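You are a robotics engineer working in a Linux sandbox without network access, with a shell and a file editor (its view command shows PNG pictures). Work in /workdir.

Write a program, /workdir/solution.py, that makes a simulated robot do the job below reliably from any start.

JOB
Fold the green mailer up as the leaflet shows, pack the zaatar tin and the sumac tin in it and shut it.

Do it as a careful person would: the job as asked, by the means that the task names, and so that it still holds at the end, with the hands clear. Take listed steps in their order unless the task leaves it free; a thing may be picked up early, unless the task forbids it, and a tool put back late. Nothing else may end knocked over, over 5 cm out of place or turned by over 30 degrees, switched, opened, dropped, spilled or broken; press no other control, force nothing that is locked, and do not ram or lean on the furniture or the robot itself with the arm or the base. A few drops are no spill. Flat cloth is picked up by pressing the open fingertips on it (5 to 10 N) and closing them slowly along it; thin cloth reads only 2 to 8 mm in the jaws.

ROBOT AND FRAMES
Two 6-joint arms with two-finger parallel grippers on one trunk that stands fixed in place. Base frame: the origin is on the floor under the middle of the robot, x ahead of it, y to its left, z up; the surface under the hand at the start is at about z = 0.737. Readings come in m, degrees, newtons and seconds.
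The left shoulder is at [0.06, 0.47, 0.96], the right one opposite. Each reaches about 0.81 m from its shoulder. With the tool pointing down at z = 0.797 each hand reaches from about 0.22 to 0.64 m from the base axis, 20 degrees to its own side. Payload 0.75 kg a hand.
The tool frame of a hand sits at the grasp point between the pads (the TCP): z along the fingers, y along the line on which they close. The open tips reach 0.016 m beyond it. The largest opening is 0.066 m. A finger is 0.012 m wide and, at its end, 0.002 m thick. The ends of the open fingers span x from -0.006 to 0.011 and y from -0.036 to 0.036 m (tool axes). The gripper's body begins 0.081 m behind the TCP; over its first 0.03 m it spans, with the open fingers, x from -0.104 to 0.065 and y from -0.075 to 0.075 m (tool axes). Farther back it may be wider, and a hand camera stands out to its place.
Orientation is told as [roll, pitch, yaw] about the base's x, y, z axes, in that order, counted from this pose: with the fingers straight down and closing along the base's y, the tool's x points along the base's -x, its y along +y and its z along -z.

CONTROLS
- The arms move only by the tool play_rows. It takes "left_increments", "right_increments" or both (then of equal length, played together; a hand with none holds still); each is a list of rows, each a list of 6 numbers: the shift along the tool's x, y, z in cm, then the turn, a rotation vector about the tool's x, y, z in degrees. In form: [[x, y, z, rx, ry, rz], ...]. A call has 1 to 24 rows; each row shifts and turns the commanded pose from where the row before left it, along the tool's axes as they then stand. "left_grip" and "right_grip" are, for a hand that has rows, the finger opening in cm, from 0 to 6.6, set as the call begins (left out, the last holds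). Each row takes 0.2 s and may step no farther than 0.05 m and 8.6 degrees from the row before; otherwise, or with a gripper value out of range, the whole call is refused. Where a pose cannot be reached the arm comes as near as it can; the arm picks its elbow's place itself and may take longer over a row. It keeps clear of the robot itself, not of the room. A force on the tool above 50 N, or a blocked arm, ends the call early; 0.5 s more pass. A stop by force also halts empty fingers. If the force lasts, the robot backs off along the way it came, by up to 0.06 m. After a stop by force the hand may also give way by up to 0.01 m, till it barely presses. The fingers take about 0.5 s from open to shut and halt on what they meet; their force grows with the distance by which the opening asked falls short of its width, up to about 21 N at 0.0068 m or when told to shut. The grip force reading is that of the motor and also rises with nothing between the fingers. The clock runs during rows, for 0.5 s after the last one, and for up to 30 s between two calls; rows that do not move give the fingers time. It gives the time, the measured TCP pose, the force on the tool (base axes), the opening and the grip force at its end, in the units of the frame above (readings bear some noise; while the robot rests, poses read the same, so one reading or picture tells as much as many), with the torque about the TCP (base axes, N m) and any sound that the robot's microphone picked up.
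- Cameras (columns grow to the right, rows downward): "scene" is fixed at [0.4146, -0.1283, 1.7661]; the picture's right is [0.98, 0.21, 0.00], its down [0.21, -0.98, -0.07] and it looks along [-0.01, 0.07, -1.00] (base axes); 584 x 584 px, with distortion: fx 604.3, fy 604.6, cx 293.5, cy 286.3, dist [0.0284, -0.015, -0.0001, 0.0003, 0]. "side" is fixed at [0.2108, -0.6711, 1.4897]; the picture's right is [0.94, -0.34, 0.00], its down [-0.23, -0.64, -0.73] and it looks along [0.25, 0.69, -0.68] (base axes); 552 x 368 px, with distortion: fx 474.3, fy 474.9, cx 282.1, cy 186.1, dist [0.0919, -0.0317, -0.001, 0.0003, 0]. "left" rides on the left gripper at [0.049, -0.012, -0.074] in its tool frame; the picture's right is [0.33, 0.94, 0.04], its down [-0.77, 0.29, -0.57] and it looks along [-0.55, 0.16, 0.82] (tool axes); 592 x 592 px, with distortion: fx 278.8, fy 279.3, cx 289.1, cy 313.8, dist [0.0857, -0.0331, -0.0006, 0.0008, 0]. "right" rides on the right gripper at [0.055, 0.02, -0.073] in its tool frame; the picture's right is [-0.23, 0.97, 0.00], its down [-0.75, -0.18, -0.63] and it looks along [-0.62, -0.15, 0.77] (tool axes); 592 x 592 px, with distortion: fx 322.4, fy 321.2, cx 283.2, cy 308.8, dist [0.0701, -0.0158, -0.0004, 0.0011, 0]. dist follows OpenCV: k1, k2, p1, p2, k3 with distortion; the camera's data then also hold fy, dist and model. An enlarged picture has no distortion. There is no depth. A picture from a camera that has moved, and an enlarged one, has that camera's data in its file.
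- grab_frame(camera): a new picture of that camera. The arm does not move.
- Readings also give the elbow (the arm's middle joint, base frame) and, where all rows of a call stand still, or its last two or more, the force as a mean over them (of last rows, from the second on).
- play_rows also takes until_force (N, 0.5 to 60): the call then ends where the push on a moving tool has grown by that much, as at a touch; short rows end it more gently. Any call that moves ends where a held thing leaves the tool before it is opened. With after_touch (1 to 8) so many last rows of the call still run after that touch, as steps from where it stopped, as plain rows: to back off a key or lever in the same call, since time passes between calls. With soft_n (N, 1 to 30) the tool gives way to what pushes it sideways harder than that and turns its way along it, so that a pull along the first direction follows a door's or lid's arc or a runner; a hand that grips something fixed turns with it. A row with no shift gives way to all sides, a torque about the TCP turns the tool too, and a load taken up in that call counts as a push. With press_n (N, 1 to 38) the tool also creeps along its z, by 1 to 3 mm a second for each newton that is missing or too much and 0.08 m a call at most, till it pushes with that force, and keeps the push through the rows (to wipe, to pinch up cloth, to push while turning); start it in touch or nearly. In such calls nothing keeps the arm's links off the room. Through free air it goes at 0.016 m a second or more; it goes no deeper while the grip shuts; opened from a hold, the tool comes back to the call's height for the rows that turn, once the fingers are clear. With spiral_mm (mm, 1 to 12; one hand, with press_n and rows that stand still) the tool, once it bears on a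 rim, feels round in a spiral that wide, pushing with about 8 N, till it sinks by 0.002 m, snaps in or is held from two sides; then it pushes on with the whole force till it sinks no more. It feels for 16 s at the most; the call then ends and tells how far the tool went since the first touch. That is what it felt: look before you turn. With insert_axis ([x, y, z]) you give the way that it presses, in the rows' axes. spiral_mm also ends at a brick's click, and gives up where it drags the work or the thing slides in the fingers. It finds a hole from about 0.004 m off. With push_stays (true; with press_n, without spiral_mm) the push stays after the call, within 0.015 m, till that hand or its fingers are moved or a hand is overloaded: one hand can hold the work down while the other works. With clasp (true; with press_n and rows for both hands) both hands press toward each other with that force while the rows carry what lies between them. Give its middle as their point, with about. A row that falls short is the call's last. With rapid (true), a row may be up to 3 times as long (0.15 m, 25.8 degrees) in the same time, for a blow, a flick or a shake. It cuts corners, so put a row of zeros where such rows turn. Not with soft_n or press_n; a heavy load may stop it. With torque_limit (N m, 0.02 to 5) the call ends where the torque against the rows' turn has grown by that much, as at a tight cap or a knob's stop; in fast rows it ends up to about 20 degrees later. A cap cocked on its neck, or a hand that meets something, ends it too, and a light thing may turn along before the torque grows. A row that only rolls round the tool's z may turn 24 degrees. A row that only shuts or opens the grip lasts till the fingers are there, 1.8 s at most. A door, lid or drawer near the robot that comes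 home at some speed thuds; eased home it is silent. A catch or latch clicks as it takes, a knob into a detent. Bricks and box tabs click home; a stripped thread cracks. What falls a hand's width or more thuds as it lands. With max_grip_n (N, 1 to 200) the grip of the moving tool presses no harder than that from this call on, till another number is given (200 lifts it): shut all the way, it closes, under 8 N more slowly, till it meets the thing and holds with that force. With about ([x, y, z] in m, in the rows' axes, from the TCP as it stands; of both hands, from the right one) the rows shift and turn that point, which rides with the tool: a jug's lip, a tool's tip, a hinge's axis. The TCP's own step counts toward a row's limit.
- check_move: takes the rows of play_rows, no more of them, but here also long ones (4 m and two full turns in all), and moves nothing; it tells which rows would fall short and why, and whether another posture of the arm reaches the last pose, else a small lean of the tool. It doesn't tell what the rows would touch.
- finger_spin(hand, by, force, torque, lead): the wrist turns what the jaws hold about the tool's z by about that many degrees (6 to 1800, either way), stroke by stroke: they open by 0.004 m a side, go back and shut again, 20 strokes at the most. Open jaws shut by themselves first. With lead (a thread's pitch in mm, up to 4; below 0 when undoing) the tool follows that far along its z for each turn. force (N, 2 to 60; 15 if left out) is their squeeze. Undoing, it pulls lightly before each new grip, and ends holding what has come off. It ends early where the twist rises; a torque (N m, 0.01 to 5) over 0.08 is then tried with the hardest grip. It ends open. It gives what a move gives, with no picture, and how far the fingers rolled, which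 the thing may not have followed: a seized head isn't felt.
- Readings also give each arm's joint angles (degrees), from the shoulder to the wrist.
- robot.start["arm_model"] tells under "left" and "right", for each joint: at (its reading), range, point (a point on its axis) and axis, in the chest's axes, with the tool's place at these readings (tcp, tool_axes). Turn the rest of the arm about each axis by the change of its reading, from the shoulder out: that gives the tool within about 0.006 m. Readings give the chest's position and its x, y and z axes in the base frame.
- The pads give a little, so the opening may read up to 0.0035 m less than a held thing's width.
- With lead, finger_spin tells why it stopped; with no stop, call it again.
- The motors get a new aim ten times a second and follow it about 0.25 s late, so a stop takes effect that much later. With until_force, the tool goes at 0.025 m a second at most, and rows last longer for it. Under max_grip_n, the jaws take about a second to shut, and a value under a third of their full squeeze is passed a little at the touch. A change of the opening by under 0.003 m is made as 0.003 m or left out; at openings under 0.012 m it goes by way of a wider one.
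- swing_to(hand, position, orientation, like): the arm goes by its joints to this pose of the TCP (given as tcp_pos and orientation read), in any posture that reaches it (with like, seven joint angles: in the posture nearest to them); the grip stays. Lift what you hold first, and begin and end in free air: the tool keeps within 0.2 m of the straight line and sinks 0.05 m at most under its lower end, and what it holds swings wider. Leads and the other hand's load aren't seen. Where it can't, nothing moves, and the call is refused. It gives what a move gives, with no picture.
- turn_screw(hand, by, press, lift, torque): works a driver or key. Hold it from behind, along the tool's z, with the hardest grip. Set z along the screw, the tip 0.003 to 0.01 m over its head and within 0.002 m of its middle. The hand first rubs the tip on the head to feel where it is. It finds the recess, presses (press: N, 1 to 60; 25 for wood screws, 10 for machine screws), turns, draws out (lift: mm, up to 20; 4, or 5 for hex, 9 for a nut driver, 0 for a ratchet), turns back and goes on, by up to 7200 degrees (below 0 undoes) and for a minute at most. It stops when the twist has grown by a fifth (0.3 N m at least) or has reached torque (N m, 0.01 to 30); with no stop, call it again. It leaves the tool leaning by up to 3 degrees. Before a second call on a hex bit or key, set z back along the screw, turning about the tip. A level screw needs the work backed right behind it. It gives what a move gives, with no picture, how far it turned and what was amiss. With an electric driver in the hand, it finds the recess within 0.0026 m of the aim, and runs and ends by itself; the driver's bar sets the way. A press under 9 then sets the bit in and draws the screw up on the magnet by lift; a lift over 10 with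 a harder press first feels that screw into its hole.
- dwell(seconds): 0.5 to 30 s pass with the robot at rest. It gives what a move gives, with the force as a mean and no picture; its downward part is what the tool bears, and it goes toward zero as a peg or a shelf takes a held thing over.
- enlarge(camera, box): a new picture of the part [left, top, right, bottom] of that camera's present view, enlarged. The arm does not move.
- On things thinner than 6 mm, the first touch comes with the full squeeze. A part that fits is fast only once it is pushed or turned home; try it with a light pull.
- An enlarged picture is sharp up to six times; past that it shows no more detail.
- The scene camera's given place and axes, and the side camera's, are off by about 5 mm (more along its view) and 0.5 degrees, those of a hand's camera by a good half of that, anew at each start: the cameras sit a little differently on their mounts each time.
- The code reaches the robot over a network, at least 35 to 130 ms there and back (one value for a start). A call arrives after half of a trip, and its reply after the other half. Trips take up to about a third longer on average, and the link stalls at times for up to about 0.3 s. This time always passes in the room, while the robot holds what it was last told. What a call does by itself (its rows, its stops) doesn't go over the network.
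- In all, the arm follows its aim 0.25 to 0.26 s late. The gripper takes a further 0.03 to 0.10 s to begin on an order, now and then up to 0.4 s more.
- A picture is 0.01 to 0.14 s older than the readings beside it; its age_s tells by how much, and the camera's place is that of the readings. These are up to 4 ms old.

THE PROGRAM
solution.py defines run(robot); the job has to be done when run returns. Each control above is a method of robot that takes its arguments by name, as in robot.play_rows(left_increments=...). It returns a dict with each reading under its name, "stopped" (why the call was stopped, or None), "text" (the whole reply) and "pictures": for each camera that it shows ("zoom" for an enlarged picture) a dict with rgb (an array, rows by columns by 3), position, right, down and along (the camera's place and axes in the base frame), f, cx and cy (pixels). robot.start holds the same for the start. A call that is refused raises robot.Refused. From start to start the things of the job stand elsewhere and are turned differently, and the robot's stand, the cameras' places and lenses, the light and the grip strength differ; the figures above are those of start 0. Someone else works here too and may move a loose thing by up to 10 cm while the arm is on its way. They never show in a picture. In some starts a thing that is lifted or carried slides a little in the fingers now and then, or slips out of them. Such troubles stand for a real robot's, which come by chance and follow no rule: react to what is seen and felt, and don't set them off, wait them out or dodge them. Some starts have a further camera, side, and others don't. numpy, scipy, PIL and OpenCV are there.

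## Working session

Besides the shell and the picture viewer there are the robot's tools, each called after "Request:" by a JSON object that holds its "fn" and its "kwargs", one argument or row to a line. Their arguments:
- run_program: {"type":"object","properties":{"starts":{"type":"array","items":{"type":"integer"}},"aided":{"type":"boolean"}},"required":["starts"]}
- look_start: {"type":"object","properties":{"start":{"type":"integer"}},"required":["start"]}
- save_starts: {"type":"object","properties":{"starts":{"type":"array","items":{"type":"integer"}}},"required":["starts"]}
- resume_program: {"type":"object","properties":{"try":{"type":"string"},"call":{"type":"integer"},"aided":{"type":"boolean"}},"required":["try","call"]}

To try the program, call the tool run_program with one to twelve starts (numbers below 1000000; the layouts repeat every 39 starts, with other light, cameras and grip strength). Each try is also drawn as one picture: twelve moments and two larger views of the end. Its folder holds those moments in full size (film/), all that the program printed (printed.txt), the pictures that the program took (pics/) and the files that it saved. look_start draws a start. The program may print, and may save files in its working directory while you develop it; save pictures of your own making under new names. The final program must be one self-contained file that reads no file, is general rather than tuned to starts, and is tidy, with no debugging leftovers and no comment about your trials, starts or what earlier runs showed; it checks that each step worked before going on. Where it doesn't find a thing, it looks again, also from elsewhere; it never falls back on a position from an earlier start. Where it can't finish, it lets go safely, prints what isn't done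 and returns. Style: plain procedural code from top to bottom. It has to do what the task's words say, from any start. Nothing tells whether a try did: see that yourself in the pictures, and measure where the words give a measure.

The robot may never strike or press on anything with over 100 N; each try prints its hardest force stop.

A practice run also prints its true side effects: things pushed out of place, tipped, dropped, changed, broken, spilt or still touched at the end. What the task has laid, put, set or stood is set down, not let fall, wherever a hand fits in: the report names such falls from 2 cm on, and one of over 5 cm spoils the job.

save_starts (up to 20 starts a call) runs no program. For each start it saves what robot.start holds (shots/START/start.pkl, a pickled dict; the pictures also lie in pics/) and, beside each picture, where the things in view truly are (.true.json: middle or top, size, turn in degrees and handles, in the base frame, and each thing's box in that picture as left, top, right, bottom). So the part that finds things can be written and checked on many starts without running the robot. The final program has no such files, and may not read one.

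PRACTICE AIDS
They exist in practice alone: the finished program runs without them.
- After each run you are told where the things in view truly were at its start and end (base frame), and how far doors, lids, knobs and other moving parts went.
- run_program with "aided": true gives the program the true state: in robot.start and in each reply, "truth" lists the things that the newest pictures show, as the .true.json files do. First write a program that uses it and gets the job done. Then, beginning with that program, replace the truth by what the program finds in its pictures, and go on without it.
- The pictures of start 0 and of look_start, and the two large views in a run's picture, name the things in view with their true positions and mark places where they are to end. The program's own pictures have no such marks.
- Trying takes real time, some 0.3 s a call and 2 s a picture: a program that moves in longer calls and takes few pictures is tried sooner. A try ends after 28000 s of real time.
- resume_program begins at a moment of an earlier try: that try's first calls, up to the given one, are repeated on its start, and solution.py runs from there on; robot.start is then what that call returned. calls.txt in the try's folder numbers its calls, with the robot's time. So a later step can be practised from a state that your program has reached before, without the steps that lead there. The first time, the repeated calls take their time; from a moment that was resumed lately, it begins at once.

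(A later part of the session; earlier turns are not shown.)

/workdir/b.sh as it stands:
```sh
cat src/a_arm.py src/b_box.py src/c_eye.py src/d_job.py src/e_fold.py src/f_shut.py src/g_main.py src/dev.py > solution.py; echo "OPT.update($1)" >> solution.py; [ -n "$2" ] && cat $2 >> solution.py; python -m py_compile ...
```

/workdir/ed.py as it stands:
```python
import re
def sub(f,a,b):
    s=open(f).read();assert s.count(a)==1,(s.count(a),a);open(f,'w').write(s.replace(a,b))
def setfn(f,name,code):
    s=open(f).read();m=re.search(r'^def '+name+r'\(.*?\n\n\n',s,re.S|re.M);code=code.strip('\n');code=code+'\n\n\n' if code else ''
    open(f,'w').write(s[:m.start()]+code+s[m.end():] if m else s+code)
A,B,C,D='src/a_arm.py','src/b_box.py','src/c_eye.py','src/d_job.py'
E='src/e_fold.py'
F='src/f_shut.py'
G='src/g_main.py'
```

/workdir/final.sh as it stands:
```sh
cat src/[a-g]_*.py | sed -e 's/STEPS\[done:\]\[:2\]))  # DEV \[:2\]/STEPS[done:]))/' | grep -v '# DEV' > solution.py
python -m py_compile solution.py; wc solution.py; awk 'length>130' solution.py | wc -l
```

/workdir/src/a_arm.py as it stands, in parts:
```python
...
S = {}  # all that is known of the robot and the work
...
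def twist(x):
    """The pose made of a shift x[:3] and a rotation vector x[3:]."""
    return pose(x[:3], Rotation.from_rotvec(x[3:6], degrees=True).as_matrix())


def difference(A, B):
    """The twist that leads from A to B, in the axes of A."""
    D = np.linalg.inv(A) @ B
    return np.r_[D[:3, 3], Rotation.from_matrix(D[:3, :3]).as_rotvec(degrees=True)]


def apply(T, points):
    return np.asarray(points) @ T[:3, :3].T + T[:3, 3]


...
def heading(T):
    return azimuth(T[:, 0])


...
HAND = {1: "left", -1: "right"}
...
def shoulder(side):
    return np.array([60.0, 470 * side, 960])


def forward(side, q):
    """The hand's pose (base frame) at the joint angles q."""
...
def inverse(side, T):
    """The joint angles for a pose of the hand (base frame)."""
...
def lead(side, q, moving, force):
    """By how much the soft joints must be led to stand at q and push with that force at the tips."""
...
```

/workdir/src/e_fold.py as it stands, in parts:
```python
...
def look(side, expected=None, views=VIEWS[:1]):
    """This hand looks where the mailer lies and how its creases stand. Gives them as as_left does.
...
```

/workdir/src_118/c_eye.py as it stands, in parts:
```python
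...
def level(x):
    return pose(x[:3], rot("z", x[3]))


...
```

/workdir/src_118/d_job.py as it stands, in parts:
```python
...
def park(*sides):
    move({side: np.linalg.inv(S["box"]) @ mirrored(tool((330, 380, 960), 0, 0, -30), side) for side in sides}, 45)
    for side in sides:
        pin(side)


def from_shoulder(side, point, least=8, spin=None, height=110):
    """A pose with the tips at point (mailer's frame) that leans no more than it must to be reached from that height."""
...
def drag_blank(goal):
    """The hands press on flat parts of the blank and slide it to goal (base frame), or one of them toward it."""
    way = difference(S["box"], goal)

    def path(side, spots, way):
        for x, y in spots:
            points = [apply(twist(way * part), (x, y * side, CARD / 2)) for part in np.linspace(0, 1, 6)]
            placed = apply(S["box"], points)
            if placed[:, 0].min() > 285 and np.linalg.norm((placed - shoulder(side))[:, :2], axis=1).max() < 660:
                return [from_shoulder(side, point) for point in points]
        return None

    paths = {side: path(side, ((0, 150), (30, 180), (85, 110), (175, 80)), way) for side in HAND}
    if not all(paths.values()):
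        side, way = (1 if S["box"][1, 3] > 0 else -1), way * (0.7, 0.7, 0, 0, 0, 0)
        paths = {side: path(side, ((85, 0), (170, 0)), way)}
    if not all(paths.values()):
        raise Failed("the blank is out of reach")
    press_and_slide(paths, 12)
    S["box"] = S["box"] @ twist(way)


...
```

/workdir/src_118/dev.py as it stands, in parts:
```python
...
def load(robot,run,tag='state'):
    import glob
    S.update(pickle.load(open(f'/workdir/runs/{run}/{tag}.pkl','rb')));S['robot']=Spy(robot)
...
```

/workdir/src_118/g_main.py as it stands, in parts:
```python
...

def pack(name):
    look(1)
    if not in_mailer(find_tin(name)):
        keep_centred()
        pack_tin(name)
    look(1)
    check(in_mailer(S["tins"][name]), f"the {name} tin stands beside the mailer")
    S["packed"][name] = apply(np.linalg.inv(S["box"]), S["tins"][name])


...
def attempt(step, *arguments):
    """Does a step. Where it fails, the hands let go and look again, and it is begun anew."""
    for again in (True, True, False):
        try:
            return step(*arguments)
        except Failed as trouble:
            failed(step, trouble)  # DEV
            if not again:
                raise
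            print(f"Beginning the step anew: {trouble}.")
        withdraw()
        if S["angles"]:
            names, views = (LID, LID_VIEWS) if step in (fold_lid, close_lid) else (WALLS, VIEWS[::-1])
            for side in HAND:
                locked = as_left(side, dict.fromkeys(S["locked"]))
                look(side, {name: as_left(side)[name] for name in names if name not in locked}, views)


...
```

Request:
{"fn": "run_program", "kwargs": {
  "starts": [314],
  "aided": true
}}

```text
start 314: the program ran to its end; ended at 109 s after 158 calls; force stops 1, the hardest at 50 N; side effects: tin board was pushed out of place; picture: runs/119_start314/film.png
truly, at the start (base frame, m): green mailer middle [0.238, -0.083, 0.74], turned -77.0 degrees; zaatar tin middle [0.281, 0.164, 0.762], turned 154.0 degrees; green mailer inside top [0.242, -0.082, 0.741], turned -77.0 degrees; sumac tin middle [0.377, 0.149, 0.762], turned 38.0 degrees; green mailer back wall middle [0.323, -0.063, 0.74], turned to -0.0 degrees (shut 90.0, open 0.0); green mailer right back ear middle [0.347, -0.176, 0.74], turned to 0.0 degrees (shut 90.0, open 0.0); green mailer lid middle [0.405, -0.044, 0.74], turned to -0.0 degrees (shut 90.0, open 0.0); green mailer right lid wing middle [0.43, -0.143, 0.74], turned to 0.0 degrees (shut 90.0, open 0.0); green mailer right outer wall middle [0.265, -0.2, 0.74], turned to -0.0 degrees (shut 90.0, open 0.0); narrow beech board middle [0.324, 0.178, 0.744], turned -97.0 degrees; green mailer right wall top middle [0.272, -0.231, 0.74], turned to 0.0 degrees (shut 90.0, open 0.0); green mailer right inner wall middle [0.279, -0.26, 0.74], turned to 0.0 degrees (shut 90.0, open 0.0); green mailer left back ear middle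 [0.295, 0.05, 0.74], turned to 0.0 degrees (shut 90.0, open 0.0); green mailer front wall middle [0.154, -0.102, 0.74], turned to 0.0 degrees (shut 90.0, open 0.0); green mailer tuck flap middle [0.484, -0.026, 0.74], turned to -0.0 degrees (shut 90.0, open 0.0); green mailer left lid wing middle [0.384, 0.056, 0.74], turned to 0.0 degrees (shut 90.0, open 0.0)
truly, at the end (base frame, m): green mailer middle [0.302, -0.046, 0.74], turned -88.0 degrees; zaatar tin middle [0.288, 0.261, 0.762], turned 151.0 degrees; green mailer inside top [0.306, -0.045, 0.742], turned -88.0 degrees; sumac tin middle [0.383, 0.241, 0.762], turned 35.0 degrees; narrow beech board middle [0.331, 0.273, 0.744], turned -100.0 degrees; green mailer right inner wall middle [0.31, -0.228, 0.74], turned to 0.1 degrees (shut 90.0, open 0.0); green mailer right wall top middle [0.308, -0.197, 0.74], turned to 0.2 degrees (shut 90.0, open 0.0); green mailer right outer wall middle [0.307, -0.166, 0.74], turned to -0.0 degrees (shut 90.0, open 0.0); green mailer right back ear middle [0.392, -0.158, 0.74], turned to 0.3 degrees (shut 90.0, open 0.0); green mailer right front ear middle [0.222, -0.165, 0.74], turned to 0.3 degrees (shut 90.0, open 0.0); green mailer left inner wall middle [0.294, 0.136, 0.74], turned to 0.0 degrees (shut 90.0, open 0.0); green mailer left wall top middle [0.296, 0.106, 0.74], turned to -0.0 degrees (shut 90.0, open 0.0); green mailer right lid wing middle [0.479, -0.14, 0.74], turned to 0.1 degrees (shut 90.0, open 0.0); green mailer left outer wall middle [0.297, 0.075, 0.74], turned to 0.0 degrees (shut 90.0, open 0.0); green mailer left back ear middle [0.382, 0.074, 0.74], turned to 0.0 degrees (shut 90.0, open 0.0); green mailer left front ear middle [0.212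, 0.067, 0.74], turned to 0.0 degrees (shut 90.0, open 0.0)
truly, parts that move: green mailer back wall turns from 90 (shut) to 0 (open) degrees: -0 at the start, -0.1 to -0 on the way, -0 at the end; green mailer right back ear turns from 90 (shut) to 0 (open) degrees: 0 at the start, 0 to 0.3 on the way, 0.3 at the end; green mailer lid turns from 90 (shut) to 0 (open) degrees: -0 at the start, -0 to 0.1 on the way, 0 at the end; green mailer right lid wing turns from 90 (shut) to 0 (open) degrees: 0 at the start, 0 to 0.1 on the way, 0.1 at the end; green mailer right outer wall turns from 90 (shut) to 0 (open) degrees: -0 at the start, -0.1 to -0 on the way, -0 at the end; green mailer right wall top turns from 90 (shut) to 0 (open) degrees: 0 at the start, -0.1 to 0.2 on the way, 0.2 at the end; green mailer right inner wall turns from 90 (shut) to 0 (open) degrees: 0 at the start, 0 to 0.2 on the way, 0.1 at the end; green mailer left back ear turns from 90 (shut) to 0 (open) degrees: 0 at the start, -0.1 to 1.2 on the way, 0 at the end
FAIL t 65.4 stopped in row 2 (left hand): the force on the tool passed its limit at 50 N (the readings are from after the  make_room:1051 drag_blank:1034 press_and_slide:915 slide:2009 slide:334
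Beginning the step anew: stopped in row 2 (left hand): the force on the tool passed its limit at 50 N (the readings are from after the stop); the commanded pose is now the measured one.
```

```bash
cd /workdir && cut -c1-190 runs/119_start314/log.txt | sed 's/\.0//g' | head -50; ls runs/119_start314/pics/*.png | xargs -n1 basename | tr '\n' ' '
```

```text
blank [237.8 -73.8] 13 0.81
board 1 [321.9 176.8] -6 [220 100] 0.83
path 1 [321.4 148.8 749.8] [328.7 242.2 749.8] [321.4 148.8 749.8] q [-51.  29. 112.   0.  32.  -5.] z [ 0.1 -0.1 -1. ]
('sl', [[0, 6, -20]]) Le[-1,2,0]F[4,-9,7] box[238,-83,740,13,0]
('sl', [[0, 6, -20]]) Le[-1,4,0]F[3,-10,10] 
('sl', [[0, 6, -20]]) Le[-1,3,0]F[3,-9,9] 
('sl', [[0, 6, -20]]) Le[-1,3,0]F[4,-9,10] 
('sl', [[0, 6, -20]]) Le[-1,4,0]F[4,-8,8] 
('sl', [[0, 6, -20]]) Le[-2,2,0]F[3,-9,9] 
slid Le[-4,4,0]F[-11,3,26] 
board 0 [331.5 275.1] -9 [221  99] 0.81
blank [238.1 -74.3] 13 0.83
path 1 [293.5  55.7 742.3] [390.3  78.8 742.3] [ 83.2 114.3  -1.2] q [-61.  37.  96.   0.  39.  -0.] z [ 0.1 -0.1 -1. ]
path -1 [ 301.6 -249.9  741.4] [ 331.9 -221.9  741.4] [  22.5 -185.4   -2.1] q [ 42.  20. 132.   0.  20.  -1.] z [ 0.1  0.1 -1. ]
('sl', [[7, 0, -12], [6, 3, -12]]) Le[22,7,0]F[2,-3,-1] Re[2,2,1]F[2,3,-2] box[2,-5,-4,-1,0]
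('sl', [[7, 0, -12], [6, 3, -12]]) Le[8,7,-1]F[-11,10,15] Re[-2,-1,-1]F[-8,-9,11] box[4,-6,-4,-1,0]
('sl', [[7, 0, -12], [6, 3, -12]]) Le[7,4,0]F[-11,8,15] Re[0,-2,0]F[-10,-11,16] box[18,-4,-4,-3,0]
('sl', [[7, 0, -12], [6, 3, -12]]) Le[6,6,-2]F[-11,5,9] Re[2,0,0]F[-5,-7,10] box[30,1,-4,-4,0]
('sl', [[7, 0, -12], [6, 3, -12]]) Le[-13,5,0]F[-24,17,26] Re[0,-2,0]F[-8,-11,16] box[31,4,-4,-4,0]
STOP Le[-11,6,0]F[2,-2,6] Re[0,-1,0]F[0,1,7] box[32,4,-4,-4,0] stops so far: 1, the hardest at 50 N stopped in row 2 (left hand): the force on the tool passed its limit at 50 N (the readings
FAIL t 65.4 stopped in row 2 (left hand): the force on the tool passed its limit at 50 N (the readings are from after the  make_room:1051 drag_blank:1034 press_and_slide:915 slide:2009 slide
blank [265.9 -56.2] 10 0.85
board 0 [330.7 275.8] -9 [222  99] 0.83
blank [265.9 -56.2] 10 0.85
path 1 [328.2  70.4 742.1] [390.3  78.7 742.1] [ 83.  114.1  -1.4] q [-56.  38.  94.  -0.  40.   0.] z [ 0.1 -0.1 -1. ]
path -1 [ 286.8 -209.6  741.3] [ 303.2 -190.6  741.3] [  -5.6 -154.7   -2.2] q [ 49.  22. 128.  -0.  22.   0.] z [ 0.1  0.1 -1. ]
('sl', [[7, -0, -12], [5, 4, -12]]) Le[3,1,0]F[-2,-7,4] Re[0,1,0]F[-1,1,1] box[1,-7,-4,0,0] stops so far: 1, the hardest at 50 N
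('sl', [[7, -0, -12], [5, 4, -12]]) Le[2,2,0]F[-10,5,15] Re[0,0,0]F[-10,-11,18] box[7,-5,-4,-2,0] stops so far: 1, the hardest at 50 N
('sl', [[7, -0, -12], [5, 4, -12]]) Le[3,2,0]F[-11,3,13] Re[1,0,0]F[-8,-10,16] box[16,-3,-4,-3,0] stops so far: 1, the hardest at 50 N
('sl', [[7, -0, -12], [5, 4, -12]]) Le[3,2,0]F[-10,4,13] Re[1,0,0]F[-9,-9,16] box[23,-1,-4,-5,0] stops so far: 1, the hardest at 50 N
('sl', [[7, -0, -12], [5, 4, -12]]) Le[-1,2,0]F[-10,4,14] Re[0,-1,0]F[-9,-12,18] box[30,1,-4,-6,0] stops so far: 1, the hardest at 50 N
('sl', [[7, -0, -12], [5, 4, -12]]) Le[1,2,0]F[-12,5,13] Re[1,-1,0]F[-9,-11,17] box[37,4,-4,-8,0] stops so far: 1, the hardest at 50 N
slid Le[1,2,0]F[-12,5,13] Re[1,-1,0]F[-9,-11,17]  stops so far: 1, the hardest at 50 N
blank [306.9 -38. ] 3 0.88
000_left.png 000_right.png 000_scene.png 000_side.png 005_scene.png 008_scene.png 011_left.png 014_scene.png 017_left.png 020_left.png 024_scene.png 027_left.png 040_left.png 041_scene.png 062_left.png 065_left.png 068_left.png 072_left.png 075_scene.png 078_scene.png 090_left.png 091_right.png 092_scene.png 120_scene.png 123_left.png 126_left.png 130_left.png 133_left.png 136_scene.png 139_scene.png 151_left.png 152_right.png 153_scene.png 172_scene.png 
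```

```bash
cd /workdir && cat > tmp/q.py <<'E'
import sys,warnings,json;warnings.simplefilter('ignore')
for f in 'a_arm b_box c_eye d_job e_fold f_shut g_main'.split(): exec(open(f'src/{f}.py').read())
np.set_printoptions(suppress=True,precision=1,linewidth=200)
S['offsets']={g:np.zeros(6) for g in HAND}
S['box']=level((238.1,-74.3,743.5,13));goal=level((308,-35,743.5,0));way=difference(S['box'],goal)
for part in np.linspace(0,1,6):
    T=S['box']@from_shoulder(1,apply(twist(way*part),(85,110,1.5)));q=inverse(1,T)
    print(T[:3,3],q,[ (forward(1,q+lead(1,q,0,F))-forward(1,q+lead(1,q,0,(0,0,0))))[:3,3] for F in ((0,0,-22),(7,1.6,-12),(7,1.6,0))])
print(forward(1,np.array([-61.,37,96,0,39,0]))[:3,3])
E
python tmp/q.py; Q=runs/119_start314/pics; python tmp/mont.py tmp/m2.png 3 500 $Q/090_left.png $Q/091_right.png $Q/151_left.png; grep -n "^PANELS" -A22 src/b_box.py | cut -c1-150
```

```text
[296.2  52.  745. ] [-60.5  37.7  94.6   0.   39.7  -0. ] [array([ -7.5,  13.2, -19.5]), array([19.8, 18.5, -9.2]), array([24.1, 11.5,  1.7])]
[315.8  57.1 745. ] [-58.2  38.5  93.   -0.   40.5   0. ] [array([ -8.1,  13. , -20. ]), array([19.5, 19.3, -9.2]), array([24.1, 12.4,  1.9])]
[335.3  61.9 745. ] [-56.   39.5  91.1  -0.   41.5  -0. ] [array([ -8.6,  12.8, -20.5]), array([19.2, 20.1, -9.3]), array([24.1, 13.4,  2.1])]
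[354.7  66.5 745. ] [-53.9  40.5  88.8   0.   42.6  -0. ] [array([ -9.2,  12.6, -21.1]), array([19. , 20.9, -9.4]), array([24.1, 14.4,  2.3])]
[373.9  70.9 745. ] [-51.8  41.8  86.4   0.   43.9   0. ] [array([ -9.7,  12.3, -21.8]), array([18.7, 21.8, -9.6]), array([24.1, 15.5,  2.5])]
[393.  75. 745.] [-49.9  43.1  83.6  -0.   45.3   0. ] [array([-10.2,  12.1, -22.6]), array([18.5, 22.8, -9.8]), array([24.2, 16.5,  2.7])]
[290.3  54.5 745.2]
14:PANELS = {
15-    "bottom": (None, (0, 0), 0, symmetric([(59, 93.2), (-59, 93.2)])),
16-    "front": ("bottom", (-59, 0), 180, symmetric([(44.4, 2.8), (47.2, 7.8), (55, 11), (55, 90), (0, 90)])),
17-    "back": ("bottom", (59, 0), 0, symmetric([(55, 90), (0, 90)])),
18-    "lid": ("back", (55, 0), 0, symmetric([(115, 82.3), (0, 82.3)])),
19-    "tuck": ("lid", (115, 0), 0,
20-             symmetric([(49.3, 55.6), (47.6, 64), (42.9, 71.2), (35.7, 75.9), (27.3, 77.6), (0, 77.6)])),
21-}
22-for g in HAND:
23-    PANELS["outer", g] = ("bottom", (0, 93.2 * g), 90 * g, symmetric([(55.1, 60.5), (0, 60.5)]))
24-    PANELS["top", g] = (("outer", g), (55.1, 0), 0, symmetric([(6.9, 56.2), (0, 56.5)]))
25-    PANELS["inner", g] = (("top", g), (6.9, 0), 0, symmetric([(53.1, 53.5), (0, 56.2)]))
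26-    PANELS["front ear", g] = ("front", (0, -90 * g), -90 * g, [(x, y * g) for x, y in EAR][::g])
27-    PANELS["back ear", g] = ("back", (0, 90 * g), 90 * g, [(x, -y * g) for x, y in EAR][::-g])
28-    PANELS["wing", g] = ("lid", (0, 82.2 * g), 90 * g, [(x, -y * g) for x, y in WING][::-g])
29-SIDE_WALL = [("outer", 1), ("top", 1), ("inner", 1)]
30-WALLS = ["front", "back", ("front ear", 1), ("back ear", 1)] + SIDE_WALL
31-LID = ["lid", "tuck", ("wing", 1)]
32-
33-
34-def panels(angles):
35-    """The frames of all panels in the mailer's frame, with the creases at these angles."""
36-    frames = {None: np.eye(4)}
```

View /workdir/tmp/m2.png

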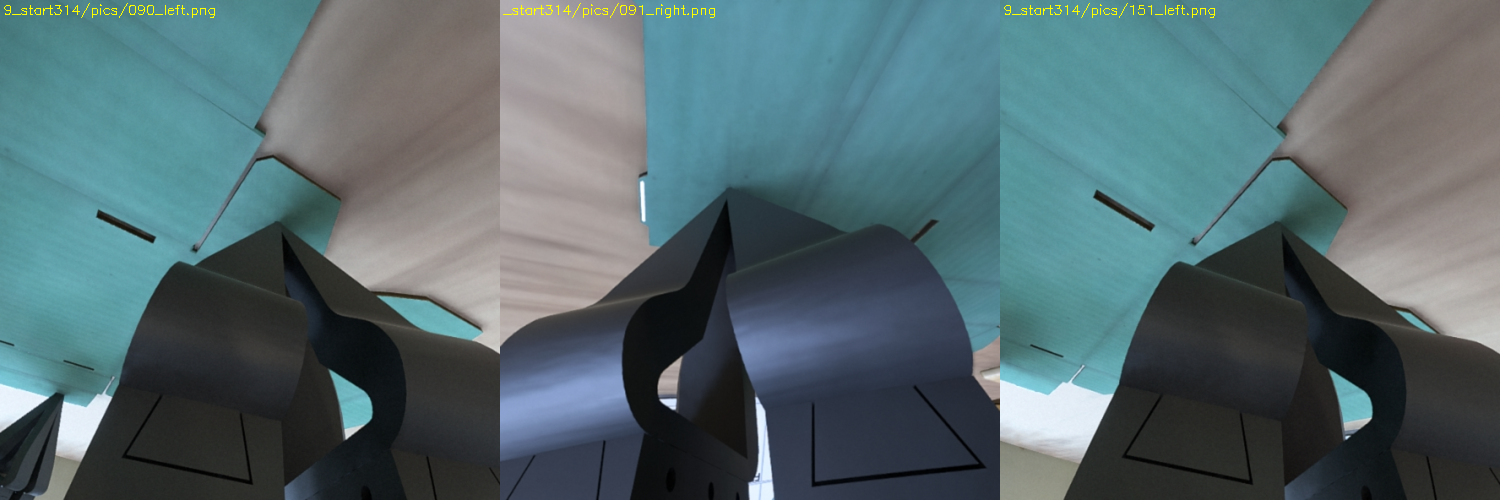

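```bash
cd /workdir; cat > tmp/e.py <<'E'
from ed import *
sub(D,'((0, 150), (30, 180), (85, 110), (175, 80))','((0, 150), (15, 175), (175, 80), (30, 180), (85, 110))')
sub(G,'''def pack(name):
    look(1)
''','''def pack(name):
    park(-1)
    look(1)
''')
sub(G,'''    for again in (True, True, False):
''','''    for again in reversed(range(6 if step is pack else 4)):
''')
E
PYTHONPATH=. python tmp/e.py; ls shots | wc -l; ls shots/2/pics | head -3; cat > tmp/q.py <<'E'
import sys,warnings,json,glob;warnings.simplefilter('ignore')
for f in 'a_arm b_box c_eye d_job e_fold f_shut g_main'.split(): exec(open(f'src/{f}.py').read())
def pick(box,goal,side,spots):
    way=difference(box,goal)
    for x,y in spots:
        placed=apply(box,[apply(twist(way*p),(x,y*side,0)) for p in np.linspace(0,1,6)])
        if placed[:,0].min()>285 and np.linalg.norm((placed-shoulder(side))[:,:2],axis=1).max()<660: return (x,y)
for n in range(39):
    m=None
    for f in glob.glob(f'shots/{n}/**/*.true.json',recursive=True):
        J=json.load(open(f));J=J if isinstance(J,list) else next(v for v in J.values() if isinstance(v,list))
        for t in J:
            if t['name']=='green mailer': m=t
    if not m: print(n,'?');continue
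    box=level((*np.array(m['centre'])*1000,m['yaw']+90));goal=level((308,min(-35,box[1,3]+245),box[2,3],0))
    o,w=[[pick(box,goal,g,s) for g in HAND] for s in (((0,150),(30,180),(85,110),(175,80)),((0,150),(15,175),(175,80),(30,180),(85,110)))]
    if o!=w or None in o or (85,110) in w or (30,180) in w: print(n,box[:2,3].round(),round(heading(box)),o,'->' ,w if o!=w else 'same')
E
python tmp/q.py
```

```text
42
000_left.json
000_left.png
000_left.true.json
1 [ 263. -118.] -2 [(30, 180), (30, 180)] -> [(175, 80), (175, 80)]
2 [238. -83.] 13 [(85, 110), (30, 180)] -> [(175, 80), (15, 175)]
7 [ 296. -164.] 28 [(85, 110), (0, 150)] -> [(175, 80), (0, 150)]
8 [ 246. -161.] -15 [(30, 180), (85, 110)] -> [(15, 175), (175, 80)]
9 [ 274. -244.] -9 [(0, 150), (85, 110)] -> [(0, 150), (175, 80)]
17 [304.  20.] 41 [(85, 110), (0, 150)] -> [(175, 80), (0, 150)]
18 [ 299. -174.] 17 [(85, 110), (0, 150)] -> [(175, 80), (0, 150)]
22 [ 337. -294.] -6 [None, (0, 150)] -> same
23 [ 267. -259.] -28 [(0, 150), (85, 110)] -> [(0, 150), (175, 80)]
24 [341. -36.] 51 [(85, 110), (0, 150)] -> [(175, 80), (0, 150)]
25 [ 333. -141.] 30 [(85, 110), (0, 150)] -> [(175, 80), (0, 150)]
28 [ 297. -265.] 12 [(30, 180), (0, 150)] -> same
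29 [ 263. -263.] 7 [None, (30, 180)] -> [None, (15, 175)]
30 [ 329. -273.] -13 [None, (0, 150)] -> same
31 [ 277. -259.] -1 [(30, 180), (30, 180)] -> [(15, 175), (15, 175)]
33 [ 305. -340.] -10 [None, (30, 180)] -> [None, (15, 175)]
34 [ 325. -253.] -22 [None, (30, 180)] -> [None, (175, 80)]
35 [ 304. -214.] 25 [(85, 110), (0, 150)] -> [(175, 80), (0, 150)]
37 [ 391. -220.] -29 [None, (0, 150)] -> same
```

```bash
cd /workdir && sh b.sh "last=0"
```

```text
(no output)
```

Request:
{"fn": "run_program", "kwargs": {
  "starts": [1,314,9,23,24],
  "aided": true
}}

```text
start 1: the program ran to its end; ended at 82 s after 123 calls; force stops 0; side effects: tin board was pushed out of place; picture: runs/120_start1/film.png
truly, at the start (base frame, m): green mailer middle [0.263, -0.118, 0.745], turned -92.0 degrees; zaatar tin middle [0.398, 0.187, 0.768], turned 45.0 degrees; green mailer inside top [0.267, -0.119, 0.746], turned -92.0 degrees; sumac tin middle [0.328, 0.2, 0.768], turned 21.0 degrees; green mailer back wall middle [0.35, -0.121, 0.745], turned to -0.0 degrees (shut 90.0, open 0.0); narrow beech board middle [0.36, 0.198, 0.749], turned -114.0 degrees; green mailer left back ear middle [0.351, -0.005, 0.745], turned to 0.0 degrees (shut 90.0, open 0.0); green mailer lid middle [0.435, -0.123, 0.745], turned to -0.0 degrees (shut 90.0, open 0.0); green mailer left outer wall middle [0.266, 0.003, 0.745], turned to -0.0 degrees (shut 90.0, open 0.0); green mailer left lid wing middle [0.439, -0.021, 0.745], turned to 0.0 degrees (shut 90.0, open 0.0); green mailer right back ear middle [0.345, -0.237, 0.745], turned to 0.0 degrees (shut 90.0, open 0.0); green mailer left wall top middle [0.267, 0.033, 0.745], turned to 0.0 degrees (shut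 90.0, open 0.0); green mailer right lid wing middle [0.433, -0.225, 0.745], turned to 0.0 degrees (shut 90.0, open 0.0); green mailer right outer wall middle [0.26, -0.239, 0.745], turned to -0.0 degrees (shut 90.0, open 0.0); green mailer front wall middle [0.177, -0.116, 0.745], turned to -0.0 degrees (shut 90.0, open 0.0); green mailer tuck flap middle [0.516, -0.125, 0.745], turned to -0.0 degrees (shut 90.0, open 0.0)
truly, at the end (base frame, m): green mailer middle [0.313, -0.033, 0.745], turned -89.0 degrees; zaatar tin middle [0.399, 0.3, 0.768], turned 44.0 degrees; green mailer inside top [0.317, -0.033, 0.747], turned -89.0 degrees; sumac tin middle [0.33, 0.314, 0.768], turned 20.0 degrees; narrow beech board middle [0.362, 0.312, 0.749], turned -115.0 degrees; green mailer right inner wall middle [0.316, -0.215, 0.745], turned to -0.0 degrees (shut 90.0, open 0.0); green mailer right wall top middle [0.315, -0.185, 0.745], turned to 0.0 degrees (shut 90.0, open 0.0); green mailer right outer wall middle [0.315, -0.154, 0.745], turned to 0.0 degrees (shut 90.0, open 0.0); green mailer left inner wall middle [0.31, 0.149, 0.745], turned to 0.0 degrees (shut 90.0, open 0.0); green mailer right back ear middle [0.4, -0.148, 0.745], turned to 0.0 degrees (shut 90.0, open 0.0); green mailer right front ear middle [0.23, -0.15, 0.745], turned to 0.0 degrees (shut 90.0, open 0.0); green mailer left wall top middle [0.31, 0.119, 0.745], turned to 0.0 degrees (shut 90.0, open 0.0); green mailer right lid wing middle [0.487, -0.132, 0.745], turned to 0.0 degrees (shut 90.0, open 0.0); green mailer left outer wall middle [0.311, 0.088, 0.745], turned to 0.0 degrees (shut 90.0, open 0.0); green mailer left back ear middle [0.396, 0.084, 0.745], turned to 0.0 degrees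 (shut 90.0, open 0.0); green mailer left front ear middle [0.226, 0.082, 0.745], turned to 0.0 degrees (shut 90.0, open 0.0)
truly, parts that move: green mailer back wall turns from 90 (shut) to 0 (open) degrees: -0 at the start, -0 to -0 on the way, -0 at the end; green mailer left back ear turns from 90 (shut) to 0 (open) degrees: 0 at the start, 0 to 0 on the way, 0 at the end; green mailer lid turns from 90 (shut) to 0 (open) degrees: -0 at the start, -0 to -0 on the way, 0 at the end; green mailer left outer wall turns from 90 (shut) to 0 (open) degrees: -0 at the start, -0 to -0 on the way, 0 at the end; green mailer left lid wing turns from 90 (shut) to 0 (open) degrees: 0 at the start, 0 to 0.1 on the way, 0.1 at the end; green mailer right back ear turns from 90 (shut) to 0 (open) degrees: 0 at the start, 0 to 0 on the way, 0 at the end; green mailer left wall top turns from 90 (shut) to 0 (open) degrees: 0 at the start, 0 to 0 on the way, 0 at the end; green mailer right lid wing turns from 90 (shut) to 0 (open) degrees: 0 at the start, 0 to 0 on the way, 0 at the end

start 314: the program ran to its end; ended at 87 s after 124 calls; force stops 0; side effects: tin board was pushed out of place; picture: runs/120_start314/film.png
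truly, at the start (base frame, m): green mailer middle [0.238, -0.083, 0.74], turned -77.0 degrees; zaatar tin middle [0.281, 0.164, 0.762], turned 154.0 degrees; green mailer inside top [0.242, -0.082, 0.741], turned -77.0 degrees; sumac tin middle [0.377, 0.149, 0.762], turned 38.0 degrees; green mailer back wall middle [0.323, -0.063, 0.74], turned to -0.0 degrees (shut 90.0, open 0.0); green mailer right back ear middle [0.347, -0.176, 0.74], turned to 0.0 degrees (shut 90.0, open 0.0); green mailer lid middle [0.405, -0.044, 0.74], turned to -0.0 degrees (shut 90.0, open 0.0); green mailer right lid wing middle [0.43, -0.143, 0.74], turned to 0.0 degrees (shut 90.0, open 0.0); green mailer right outer wall middle [0.265, -0.2, 0.74], turned to -0.0 degrees (shut 90.0, open 0.0); narrow beech board middle [0.324, 0.178, 0.744], turned -97.0 degrees; green mailer right wall top middle [0.272, -0.231, 0.74], turned to 0.0 degrees (shut 90.0, open 0.0); green mailer right inner wall middle [0.279, -0.26, 0.74], turned to 0.0 degrees (shut 90.0, open 0.0); green mailer left back ear middle [0.295, 0.05, 0.74], turned to 0.0 degrees (shut 90.0, open 0.0); green mailer front wall middle [0.154, -0.102, 0.74], turned to 0.0 degrees (shut 90.0, open 0.0); green mailer tuck flap middle [0.484, -0.026, 0.74], turned to -0.0 degrees (shut 90.0, open 0.0); green mailer left lid wing middle [0.384, 0.056, 0.74], turned to 0.0 degrees (shut 90.0, open 0.0)
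truly, at the end (base frame, m): green mailer middle [0.296, -0.051, 0.74], turned -88.0 degrees; zaatar tin middle [0.289, 0.258, 0.762], turned 152.0 degrees; green mailer inside top [0.3, -0.05, 0.742], turned -88.0 degrees; sumac tin middle [0.384, 0.24, 0.762], turned 36.0 degrees; narrow beech board middle [0.332, 0.272, 0.744], turned -99.0 degrees; green mailer right inner wall middle [0.302, -0.233, 0.74], turned to 0.1 degrees (shut 90.0, open 0.0); green mailer right wall top middle [0.301, -0.202, 0.74], turned to 0.1 degrees (shut 90.0, open 0.0); green mailer right outer wall middle [0.3, -0.172, 0.74], turned to -0.0 degrees (shut 90.0, open 0.0); green mailer right back ear middle [0.385, -0.163, 0.74], turned to 0.0 degrees (shut 90.0, open 0.0); green mailer right front ear middle [0.214, -0.169, 0.74], turned to 0.0 degrees (shut 90.0, open 0.0); green mailer left inner wall middle [0.289, 0.131, 0.74], turned to 0.3 degrees (shut 90.0, open 0.0); green mailer right lid wing middle [0.472, -0.147, 0.74], turned to 0.0 degrees (shut 90.0, open 0.0); green mailer left wall top middle [0.29, 0.101, 0.74], turned to -0.3 degrees (shut 90.0, open 0.0); green mailer left outer wall middle [0.291, 0.07, 0.74], turned to 0.0 degrees (shut 90.0, open 0.0); green mailer left back ear middle [0.377, 0.068, 0.74], turned to 0.0 degrees (shut 90.0, open 0.0); green mailer back wall middle [0.382, -0.048, 0.74], turned to -0.0 degrees (shut 90.0, open 0.0)
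truly, parts that move: green mailer back wall turns from 90 (shut) to 0 (open) degrees: -0 at the start, -0 to -0 on the way, -0 at the end; green mailer right back ear turns from 90 (shut) to 0 (open) degrees: 0 at the start, 0 to 0 on the way, 0 at the end; green mailer lid turns from 90 (shut) to 0 (open) degrees: -0 at the start, -0 to -0 on the way, 0 at the end; green mailer right lid wing turns from 90 (shut) to 0 (open) degrees: 0 at the start, 0 to 0 on the way, 0 at the end; green mailer right outer wall turns from 90 (shut) to 0 (open) degrees: -0 at the start, -0 to -0 on the way, -0 at the end; green mailer right wall top turns from 90 (shut) to 0 (open) degrees: 0 at the start, -0.1 to 0.1 on the way, 0.1 at the end; green mailer right inner wall turns from 90 (shut) to 0 (open) degrees: 0 at the start, 0 to 0.1 on the way, 0.1 at the end; green mailer left back ear turns from 90 (shut) to 0 (open) degrees: 0 at the start, 0 to 0 on the way, 0 at the end

start 9: the program ran to its end; ended at 90 s after 133 calls; force stops 0; side effects: tin board was pushed out of place; picture: runs/120_start9/film.png
truly, at the start (base frame, m): green mailer middle [0.274, -0.244, 0.733], turned -99.0 degrees; zaatar tin middle [0.331, 0.087, 0.755], turned 63.0 degrees; green mailer inside top [0.278, -0.245, 0.735], turned -99.0 degrees; sumac tin middle [0.432, 0.082, 0.755], turned -162.0 degrees; green mailer back wall middle [0.36, -0.257, 0.733], turned to -0.0 degrees (shut 90.0, open 0.0); green mailer lid middle [0.444, -0.27, 0.733], turned to -0.0 degrees (shut 90.0, open 0.0); green mailer right lid wing middle [0.43, -0.372, 0.733], turned to 0.0 degrees (shut 90.0, open 0.0); green mailer right back ear middle [0.341, -0.372, 0.733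], turned to 0.0 degrees (shut 90.0, open 0.0); green mailer tuck flap middle [0.524, -0.283, 0.733], turned to -0.0 degrees (shut 90.0, open 0.0); green mailer right outer wall middle [0.256, -0.364, 0.733], turned to -0.0 degrees (shut 90.0, open 0.0); green mailer right wall top middle [0.251, -0.394, 0.733], turned to 0.0 degrees (shut 90.0, open 0.0); green mailer left lid wing middle [0.461, -0.17, 0.733], turned to 0.0 degrees (shut 90.0, open 0.0); green mailer left back ear middle [0.376, -0.143, 0.733], turned to 0.0 degrees (shut 90.0, open 0.0); green mailer right inner wall middle [0.246, -0.424, 0.733], turned to 0.0 degrees (shut 90.0, open 0.0); mailer leaflet middle [0.656, -0.295, 0.864], turned -102.0 degrees; narrow beech board middle [0.376, 0.082, 0.737], turned -111.0 degrees
truly, at the end (base frame, m): green mailer middle [0.313, -0.038, 0.733], turned -90.0 degrees; zaatar tin middle [0.325, 0.317, 0.755], turned 61.0 degrees; green mailer inside top [0.317, -0.038, 0.735], turned -90.0 degrees; sumac tin middle [0.427, 0.305, 0.755], turned -165.0 degrees; narrow beech board middle [0.371, 0.309, 0.737], turned -114.0 degrees; green mailer right inner wall middle [0.314, -0.22, 0.733], turned to 0.0 degrees (shut 90.0, open 0.0); green mailer right wall top middle [0.314, -0.19, 0.733], turned to 0.0 degrees (shut 90.0, open 0.0); green mailer right outer wall middle [0.314, -0.159, 0.733], turned to 0.0 degrees (shut 90.0, open 0.0); green mailer right back ear middle [0.399, -0.154, 0.733], turned to 0.1 degrees (shut 90.0, open 0.0); green mailer left inner wall middle [0.313, 0.144, 0.733], turned to 0.1 degrees (shut 90.0, open 0.0); green mailer right front ear middle [0.228, -0.154, 0.733], turned to 0.0 degrees (shut 90.0, open 0.0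); mailer leaflet middle [0.656, -0.295, 0.864], turned -102.0 degrees; green mailer left wall top middle [0.313, 0.114, 0.733], turned to -0.1 degrees (shut 90.0, open 0.0); green mailer right lid wing middle [0.487, -0.14, 0.733], turned to 0.1 degrees (shut 90.0, open 0.0); green mailer left outer wall middle [0.313, 0.083, 0.733], turned to -0.0 degrees (shut 90.0, open 0.0); green mailer left back ear middle [0.398, 0.078, 0.733], turned to 0.0 degrees (shut 90.0, open 0.0)
truly, parts that move: green mailer back wall turns from 90 (shut) to 0 (open) degrees: -0 at the start, -0 to -0 on the way, -0 at the end; green mailer lid turns from 90 (shut) to 0 (open) degrees: -0 at the start, -0 to -0 on the way, 0 at the end; green mailer right lid wing turns from 90 (shut) to 0 (open) degrees: 0 at the start, 0 to 0.1 on the way, 0.1 at the end; green mailer right back ear turns from 90 (shut) to 0 (open) degrees: 0 at the start, 0 to 0.1 on the way, 0.1 at the end; green mailer tuck flap turns from 90 (shut) to 0 (open) degrees: -0 at the start, -0 to -0 on the way, 0 at the end; green mailer right outer wall turns from 90 (shut) to 0 (open) degrees: -0 at the start, -0 to -0 on the way, 0 at the end; green mailer right wall top turns from 90 (shut) to 0 (open) degrees: 0 at the start, 0 to 0 on the way, 0 at the end; green mailer left lid wing turns from 90 (shut) to 0 (open) degrees: 0 at the start, 0 to 0 on the way, 0 at the end

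start 23: the program ran to its end; ended at 98 s after 129 calls; force stops 0; side effects: tin board was pushed out of place; picture: runs/120_start23/film.png
truly, at the start (base frame, m): green mailer middle [0.267, -0.259, 0.739], turned -118.0 degrees; zaatar tin middle [0.306, 0.048, 0.762], turned -79.0 degrees; green mailer inside top [0.27, -0.261, 0.741], turned -118.0 degrees; sumac tin middle [0.377, 0.065, 0.762], turned 155.0 degrees; narrow beech board middle [0.351, 0.053, 0.743], turned 120.0 degrees; green mailer left inner wall middle [0.352, -0.098, 0.739], turned to 0.0 degrees (shut 90.0, open 0.0); green mailer left front ear middle [0.246, -0.117, 0.739], turned to -0.0 degrees (shut 90.0, open 0.0); green mailer right lid wing middle [0.372, -0.43, 0.739], turned to 0.0 degrees (shut 90.0, open 0.0); green mailer right back ear middle [0.288, -0.402, 0.739], turned to 0.0 degrees (shut 90.0, open 0.0); green mailer left wall top middle [0.338, -0.125, 0.739], turned to 0.0 degrees (shut 90.0, open 0.0); green mailer left outer wall middle [0.323, -0.152, 0.739], turned to -0.0 degrees (shut 90.0, open 0.0); green mailer lid middle [0.418, -0.34, 0.739], turned to -0.0 degrees (shut 90.0, open 0.0); green mailer back wall middle [0.343, -0.3, 0.739], turned to -0.0 degrees (shut 90.0, open 0.0); green mailer right outer wall middle [0.21, -0.366, 0.739], turned to -0.0 degrees (shut 90.0, open 0.0); green mailer right wall top middle [0.196, -0.393, 0.739], turned to 0.0 degrees (shut 90.0, open 0.0); green mailer right inner wall middle [0.181, -0.42, 0.739], turned to 0.0 degrees (shut 90.0, open 0.0)
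truly, at the end (base frame, m): green mailer middle [0.323, -0.029, 0.739], turned -90.0 degrees; zaatar tin middle [0.307, 0.314, 0.762], turned -78.0 degrees; green mailer inside top [0.327, -0.029, 0.741], turned -90.0 degrees; sumac tin middle [0.377, 0.333, 0.762], turned 156.0 degrees; narrow beech board middle [0.352, 0.32, 0.743], turned 121.0 degrees; green mailer right inner wall middle [0.322, -0.211, 0.739], turned to 0.0 degrees (shut 90.0, open 0.0); green mailer right wall top middle [0.322, -0.181, 0.739], turned to 0.0 degrees (shut 90.0, open 0.0); green mailer left inner wall middle [0.324, 0.153, 0.739], turned to 0.2 degrees (shut 90.0, open 0.0); green mailer right outer wall middle [0.322, -0.15, 0.739], turned to 0.0 degrees (shut 90.0, open 0.0); green mailer right back ear middle [0.408, -0.145, 0.739], turned to 0.2 degrees (shut 90.0, open 0.0); green mailer left wall top middle [0.324, 0.123, 0.739], turned to -0.2 degrees (shut 90.0, open 0.0); green mailer right front ear middle [0.237, -0.144, 0.739], turned to 0.0 degrees (shut 90.0, open 0.0); green mailer left outer wall middle [0.324, 0.092, 0.739], turned to 0.0 degrees (shut 90.0, open 0.0); mailer leaflet middle [0.686, -0.371, 0.87], turned -91.0 degrees; green mailer right lid wing middle [0.496, -0.132, 0.739], turned to 0.1 degrees (shut 90.0, open 0.0); green mailer left back ear middle [0.409, 0.087, 0.739], turned to 0.0 degrees (shut 90.0, open 0.0)
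truly, parts that move: green mailer left inner wall turns from 90 (shut) to 0 (open) degrees: 0 at the start, 0 to 0.2 on the way, 0.2 at the end; green mailer left front ear turns from 90 (shut) to 0 (open) degrees: -0 at the start, -0 to -0 on the way, 0 at the end; green mailer right lid wing turns from 90 (shut) to 0 (open) degrees: 0 at the start, 0 to 0.1 on the way, 0.1 at the end; green mailer right back ear turns from 90 (shut) to 0 (open) degrees: 0 at the start, 0 to 0.2 on the way, 0.2 at the end; green mailer left wall top turns from 90 (shut) to 0 (open) degrees: 0 at the start, -0.2 to 0 on the way, -0.2 at the end; green mailer left outer wall turns from 90 (shut) to 0 (open) degrees: -0 at the start, -0 to -0 on the way, 0 at the end; green mailer lid turns from 90 (shut) to 0 (open) degrees: -0 at the start, -0 to -0 on the way, 0 at the end; green mailer back wall turns from 90 (shut) to 0 (open) degrees: -0 at the start, -0 to -0 on the way, -0 at the end

start 24: the program ran to its end; ended at 64 s after 91 calls; force stops 0; side effects: tin board was pushed out of place; picture: runs/120_start24/film.png
truly, at the start (base frame, m): green mailer middle [0.341, -0.036, 0.748], turned -39.0 degrees; zaatar tin middle [0.26, 0.318, 0.771], turned -7.0 degrees; green mailer inside top [0.343, -0.033, 0.75], turned -39.0 degrees; sumac tin middle [0.225, 0.217, 0.771], turned 160.0 degrees; spray bottle middle [0.479, 0.541, 0.881], turned 80.0 degrees; green mailer front wall middle [0.287, -0.104, 0.748], turned to 0.0 degrees (shut 90.0, open 0.0); green mailer left front ear middle [0.197, -0.03, 0.748], turned to -0.0 degrees (shut 90.0, open 0.0); green mailer left outer wall middle [0.246, 0.039, 0.748], turned to -0.0 degrees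 (shut 90.0, open 0.0); narrow beech board middle [0.243, 0.253, 0.752], turned -25.0 degrees; green mailer left wall top middle [0.222, 0.059, 0.748], turned to 0.0 degrees (shut 90.0, open 0.0); green mailer left lid wing middle [0.369, 0.162, 0.748], turned to 0.0 degrees (shut 90.0, open 0.0); green mailer back wall middle [0.395, 0.031, 0.748], turned to -0.0 degrees (shut 90.0, open 0.0); green mailer right front ear middle [0.378, -0.175, 0.748], turned to -0.0 degrees (shut 90.0, open 0.0); green mailer tuck flap middle [0.499, 0.161, 0.748], turned to -0.0 degrees (shut 90.0, open 0.0); green mailer left inner wall middle [0.199, 0.078, 0.748], turned to 0.0 degrees (shut 90.0, open 0.0); green mailer right outer wall middle [0.435, -0.112, 0.748], turned to -0.0 degrees (shut 90.0, open 0.0)
truly, at the end (base frame, m): green mailer middle [0.302, -0.054, 0.748], turned -87.0 degrees; zaatar tin middle [0.35, 0.409, 0.771], turned -5.0 degrees; green mailer inside top [0.306, -0.054, 0.75], turned -87.0 degrees; sumac tin middle [0.32, 0.306, 0.771], turned 163.0 degrees; narrow beech board middle [0.336, 0.344, 0.752], turned -23.0 degrees; spray bottle middle [0.479, 0.541, 0.881], turned 80.0 degrees; green mailer right inner wall middle [0.312, -0.236, 0.748], turned to -0.0 degrees (shut 90.0, open 0.0); green mailer right wall top middle [0.31, -0.206, 0.748], turned to 0.4 degrees (shut 90.0, open 0.0); green mailer right outer wall middle [0.309, -0.175, 0.748], turned to -0.5 degrees (shut 90.0, open 0.0); green mailer right back ear middle [0.393, -0.165, 0.748], turned to 0.0 degrees (shut 90.0, open 0.0); green mailer right front ear middle [0.223, -0.174, 0.748], turned to 0.0 degrees (shut 90.0, open 0.0); green mailer left inner wall middle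 [0.292, 0.128, 0.748], turned to -0.0 degrees (shut 90.0, open 0.0); green mailer right lid wing middle [0.48, -0.147, 0.748], turned to 0.0 degrees (shut 90.0, open 0.0); green mailer left wall top middle [0.294, 0.098, 0.748], turned to -0.0 degrees (shut 90.0, open 0.0); green mailer left outer wall middle [0.296, 0.067, 0.748], turned to 0.0 degrees (shut 90.0, open 0.0); green mailer left back ear middle [0.381, 0.066, 0.748], turned to 0.1 degrees (shut 90.0, open 0.0)
truly, parts that move: green mailer front wall turns from 90 (shut) to 0 (open) degrees: 0 at the start, 0 to 0.3 on the way, 0.3 at the end; green mailer left front ear turns from 90 (shut) to 0 (open) degrees: -0 at the start, -0 to -0 on the way, -0 at the end; green mailer left outer wall turns from 90 (shut) to 0 (open) degrees: -0 at the start, -0 to -0 on the way, 0 at the end; green mailer left wall top turns from 90 (shut) to 0 (open) degrees: 0 at the start, 0 to 0 on the way, -0 at the end; green mailer left lid wing turns from 90 (shut) to 0 (open) degrees: 0 at the start, 0 to 0 on the way, 0 at the end; green mailer back wall turns from 90 (shut) to 0 (open) degrees: -0 at the start, -1 to -0 on the way, -1 at the end; green mailer right front ear turns from 90 (shut) to 0 (open) degrees: -0 at the start, -0 to -0 on the way, 0 at the end; green mailer tuck flap turns from 90 (shut) to 0 (open) degrees: -0 at the start, -0 to -0 on the way, 0 at the end
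```

```bash
cd /workdir && for s in 1 314 9 23 24; do echo == $s; grep -E "^blank|^slid|STOP|FAIL" runs/120_start$s/log.txt | cut -c1-90; done; sh final.sh
```

```text
== 1
blank [ 265.5 -124.2] -1 0.85
slid Le[-2,5,0]F[-11,3,27] 
blank [ 264.8 -124.2] -1 0.85
slid Le[3,2,0]F[-9,4,10] Re[1,2,0]F[-7,-9,11] 
blank [312.6 -37.2] 1 0.95
== 314
blank [237.8 -73.8] 13 0.81
slid Le[-2,3,0]F[-4,-2,22] 
blank [238.1 -74.4] 13 0.83
slid Le[11,5,0]F[-15,10,13] Re[1,-1,0]F[-8,-10,13] 
blank [296.7 -48. ] 4 0.88
slid Le[-13,-7,0]F[-8,-4,18] Re[0,-8,0]F[-9,-19,24] 
blank [300.4 -43.4] 3 0.88
== 9
blank [ 268.1 -248. ] -8 0.82
slid Le[-5,-1,0]F[-9,-3,23] 
blank [ 270.  -247.8] -8 0.84
slid Le[0,0,0]F[2,-7,6] Re[-6,8,0]F[-6,-9,11] 
blank [307.  -41.5] 1 0.94
== 23
blank [ 254.8 -256.5] -28 0.67
slid Le[-1,12,0]F[-10,6,27] 
blank [ 255.3 -256. ] -28 0.67
slid Le[-1,5,0]F[4,-7,4] Re[-7,6,1]F[-6,-7,11] 
blank [312.2 -26.5] 0 0.94
== 24
blank [339.  -22.7] 52 0.89
slid Le[10,13,0]F[7,-6,3] 
blank [339.  -22.7] 52 0.89
slid Le[-1,-1,0]F[-9,11,9] Re[-3,-2,0]F[6,5,3] 
blank [300.3 -40.4] 4 0.91
 1834 11710 87368 solution.py
0
```

```bash
cd /workdir && sh final.sh && cp solution.py solution_121.py && rm -rf src_121 && cp -r src src_121 && wc -l solution.py && python -c "import ast;ast.parse(open('solution.py').read())" && grep -n -i "OPT\|debug\|truth\|open(" solution.py | head
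```

```text
 1834 11710 87368 solution.py
0
1834 solution.py
14:from scipy.optimize import least_squares
```

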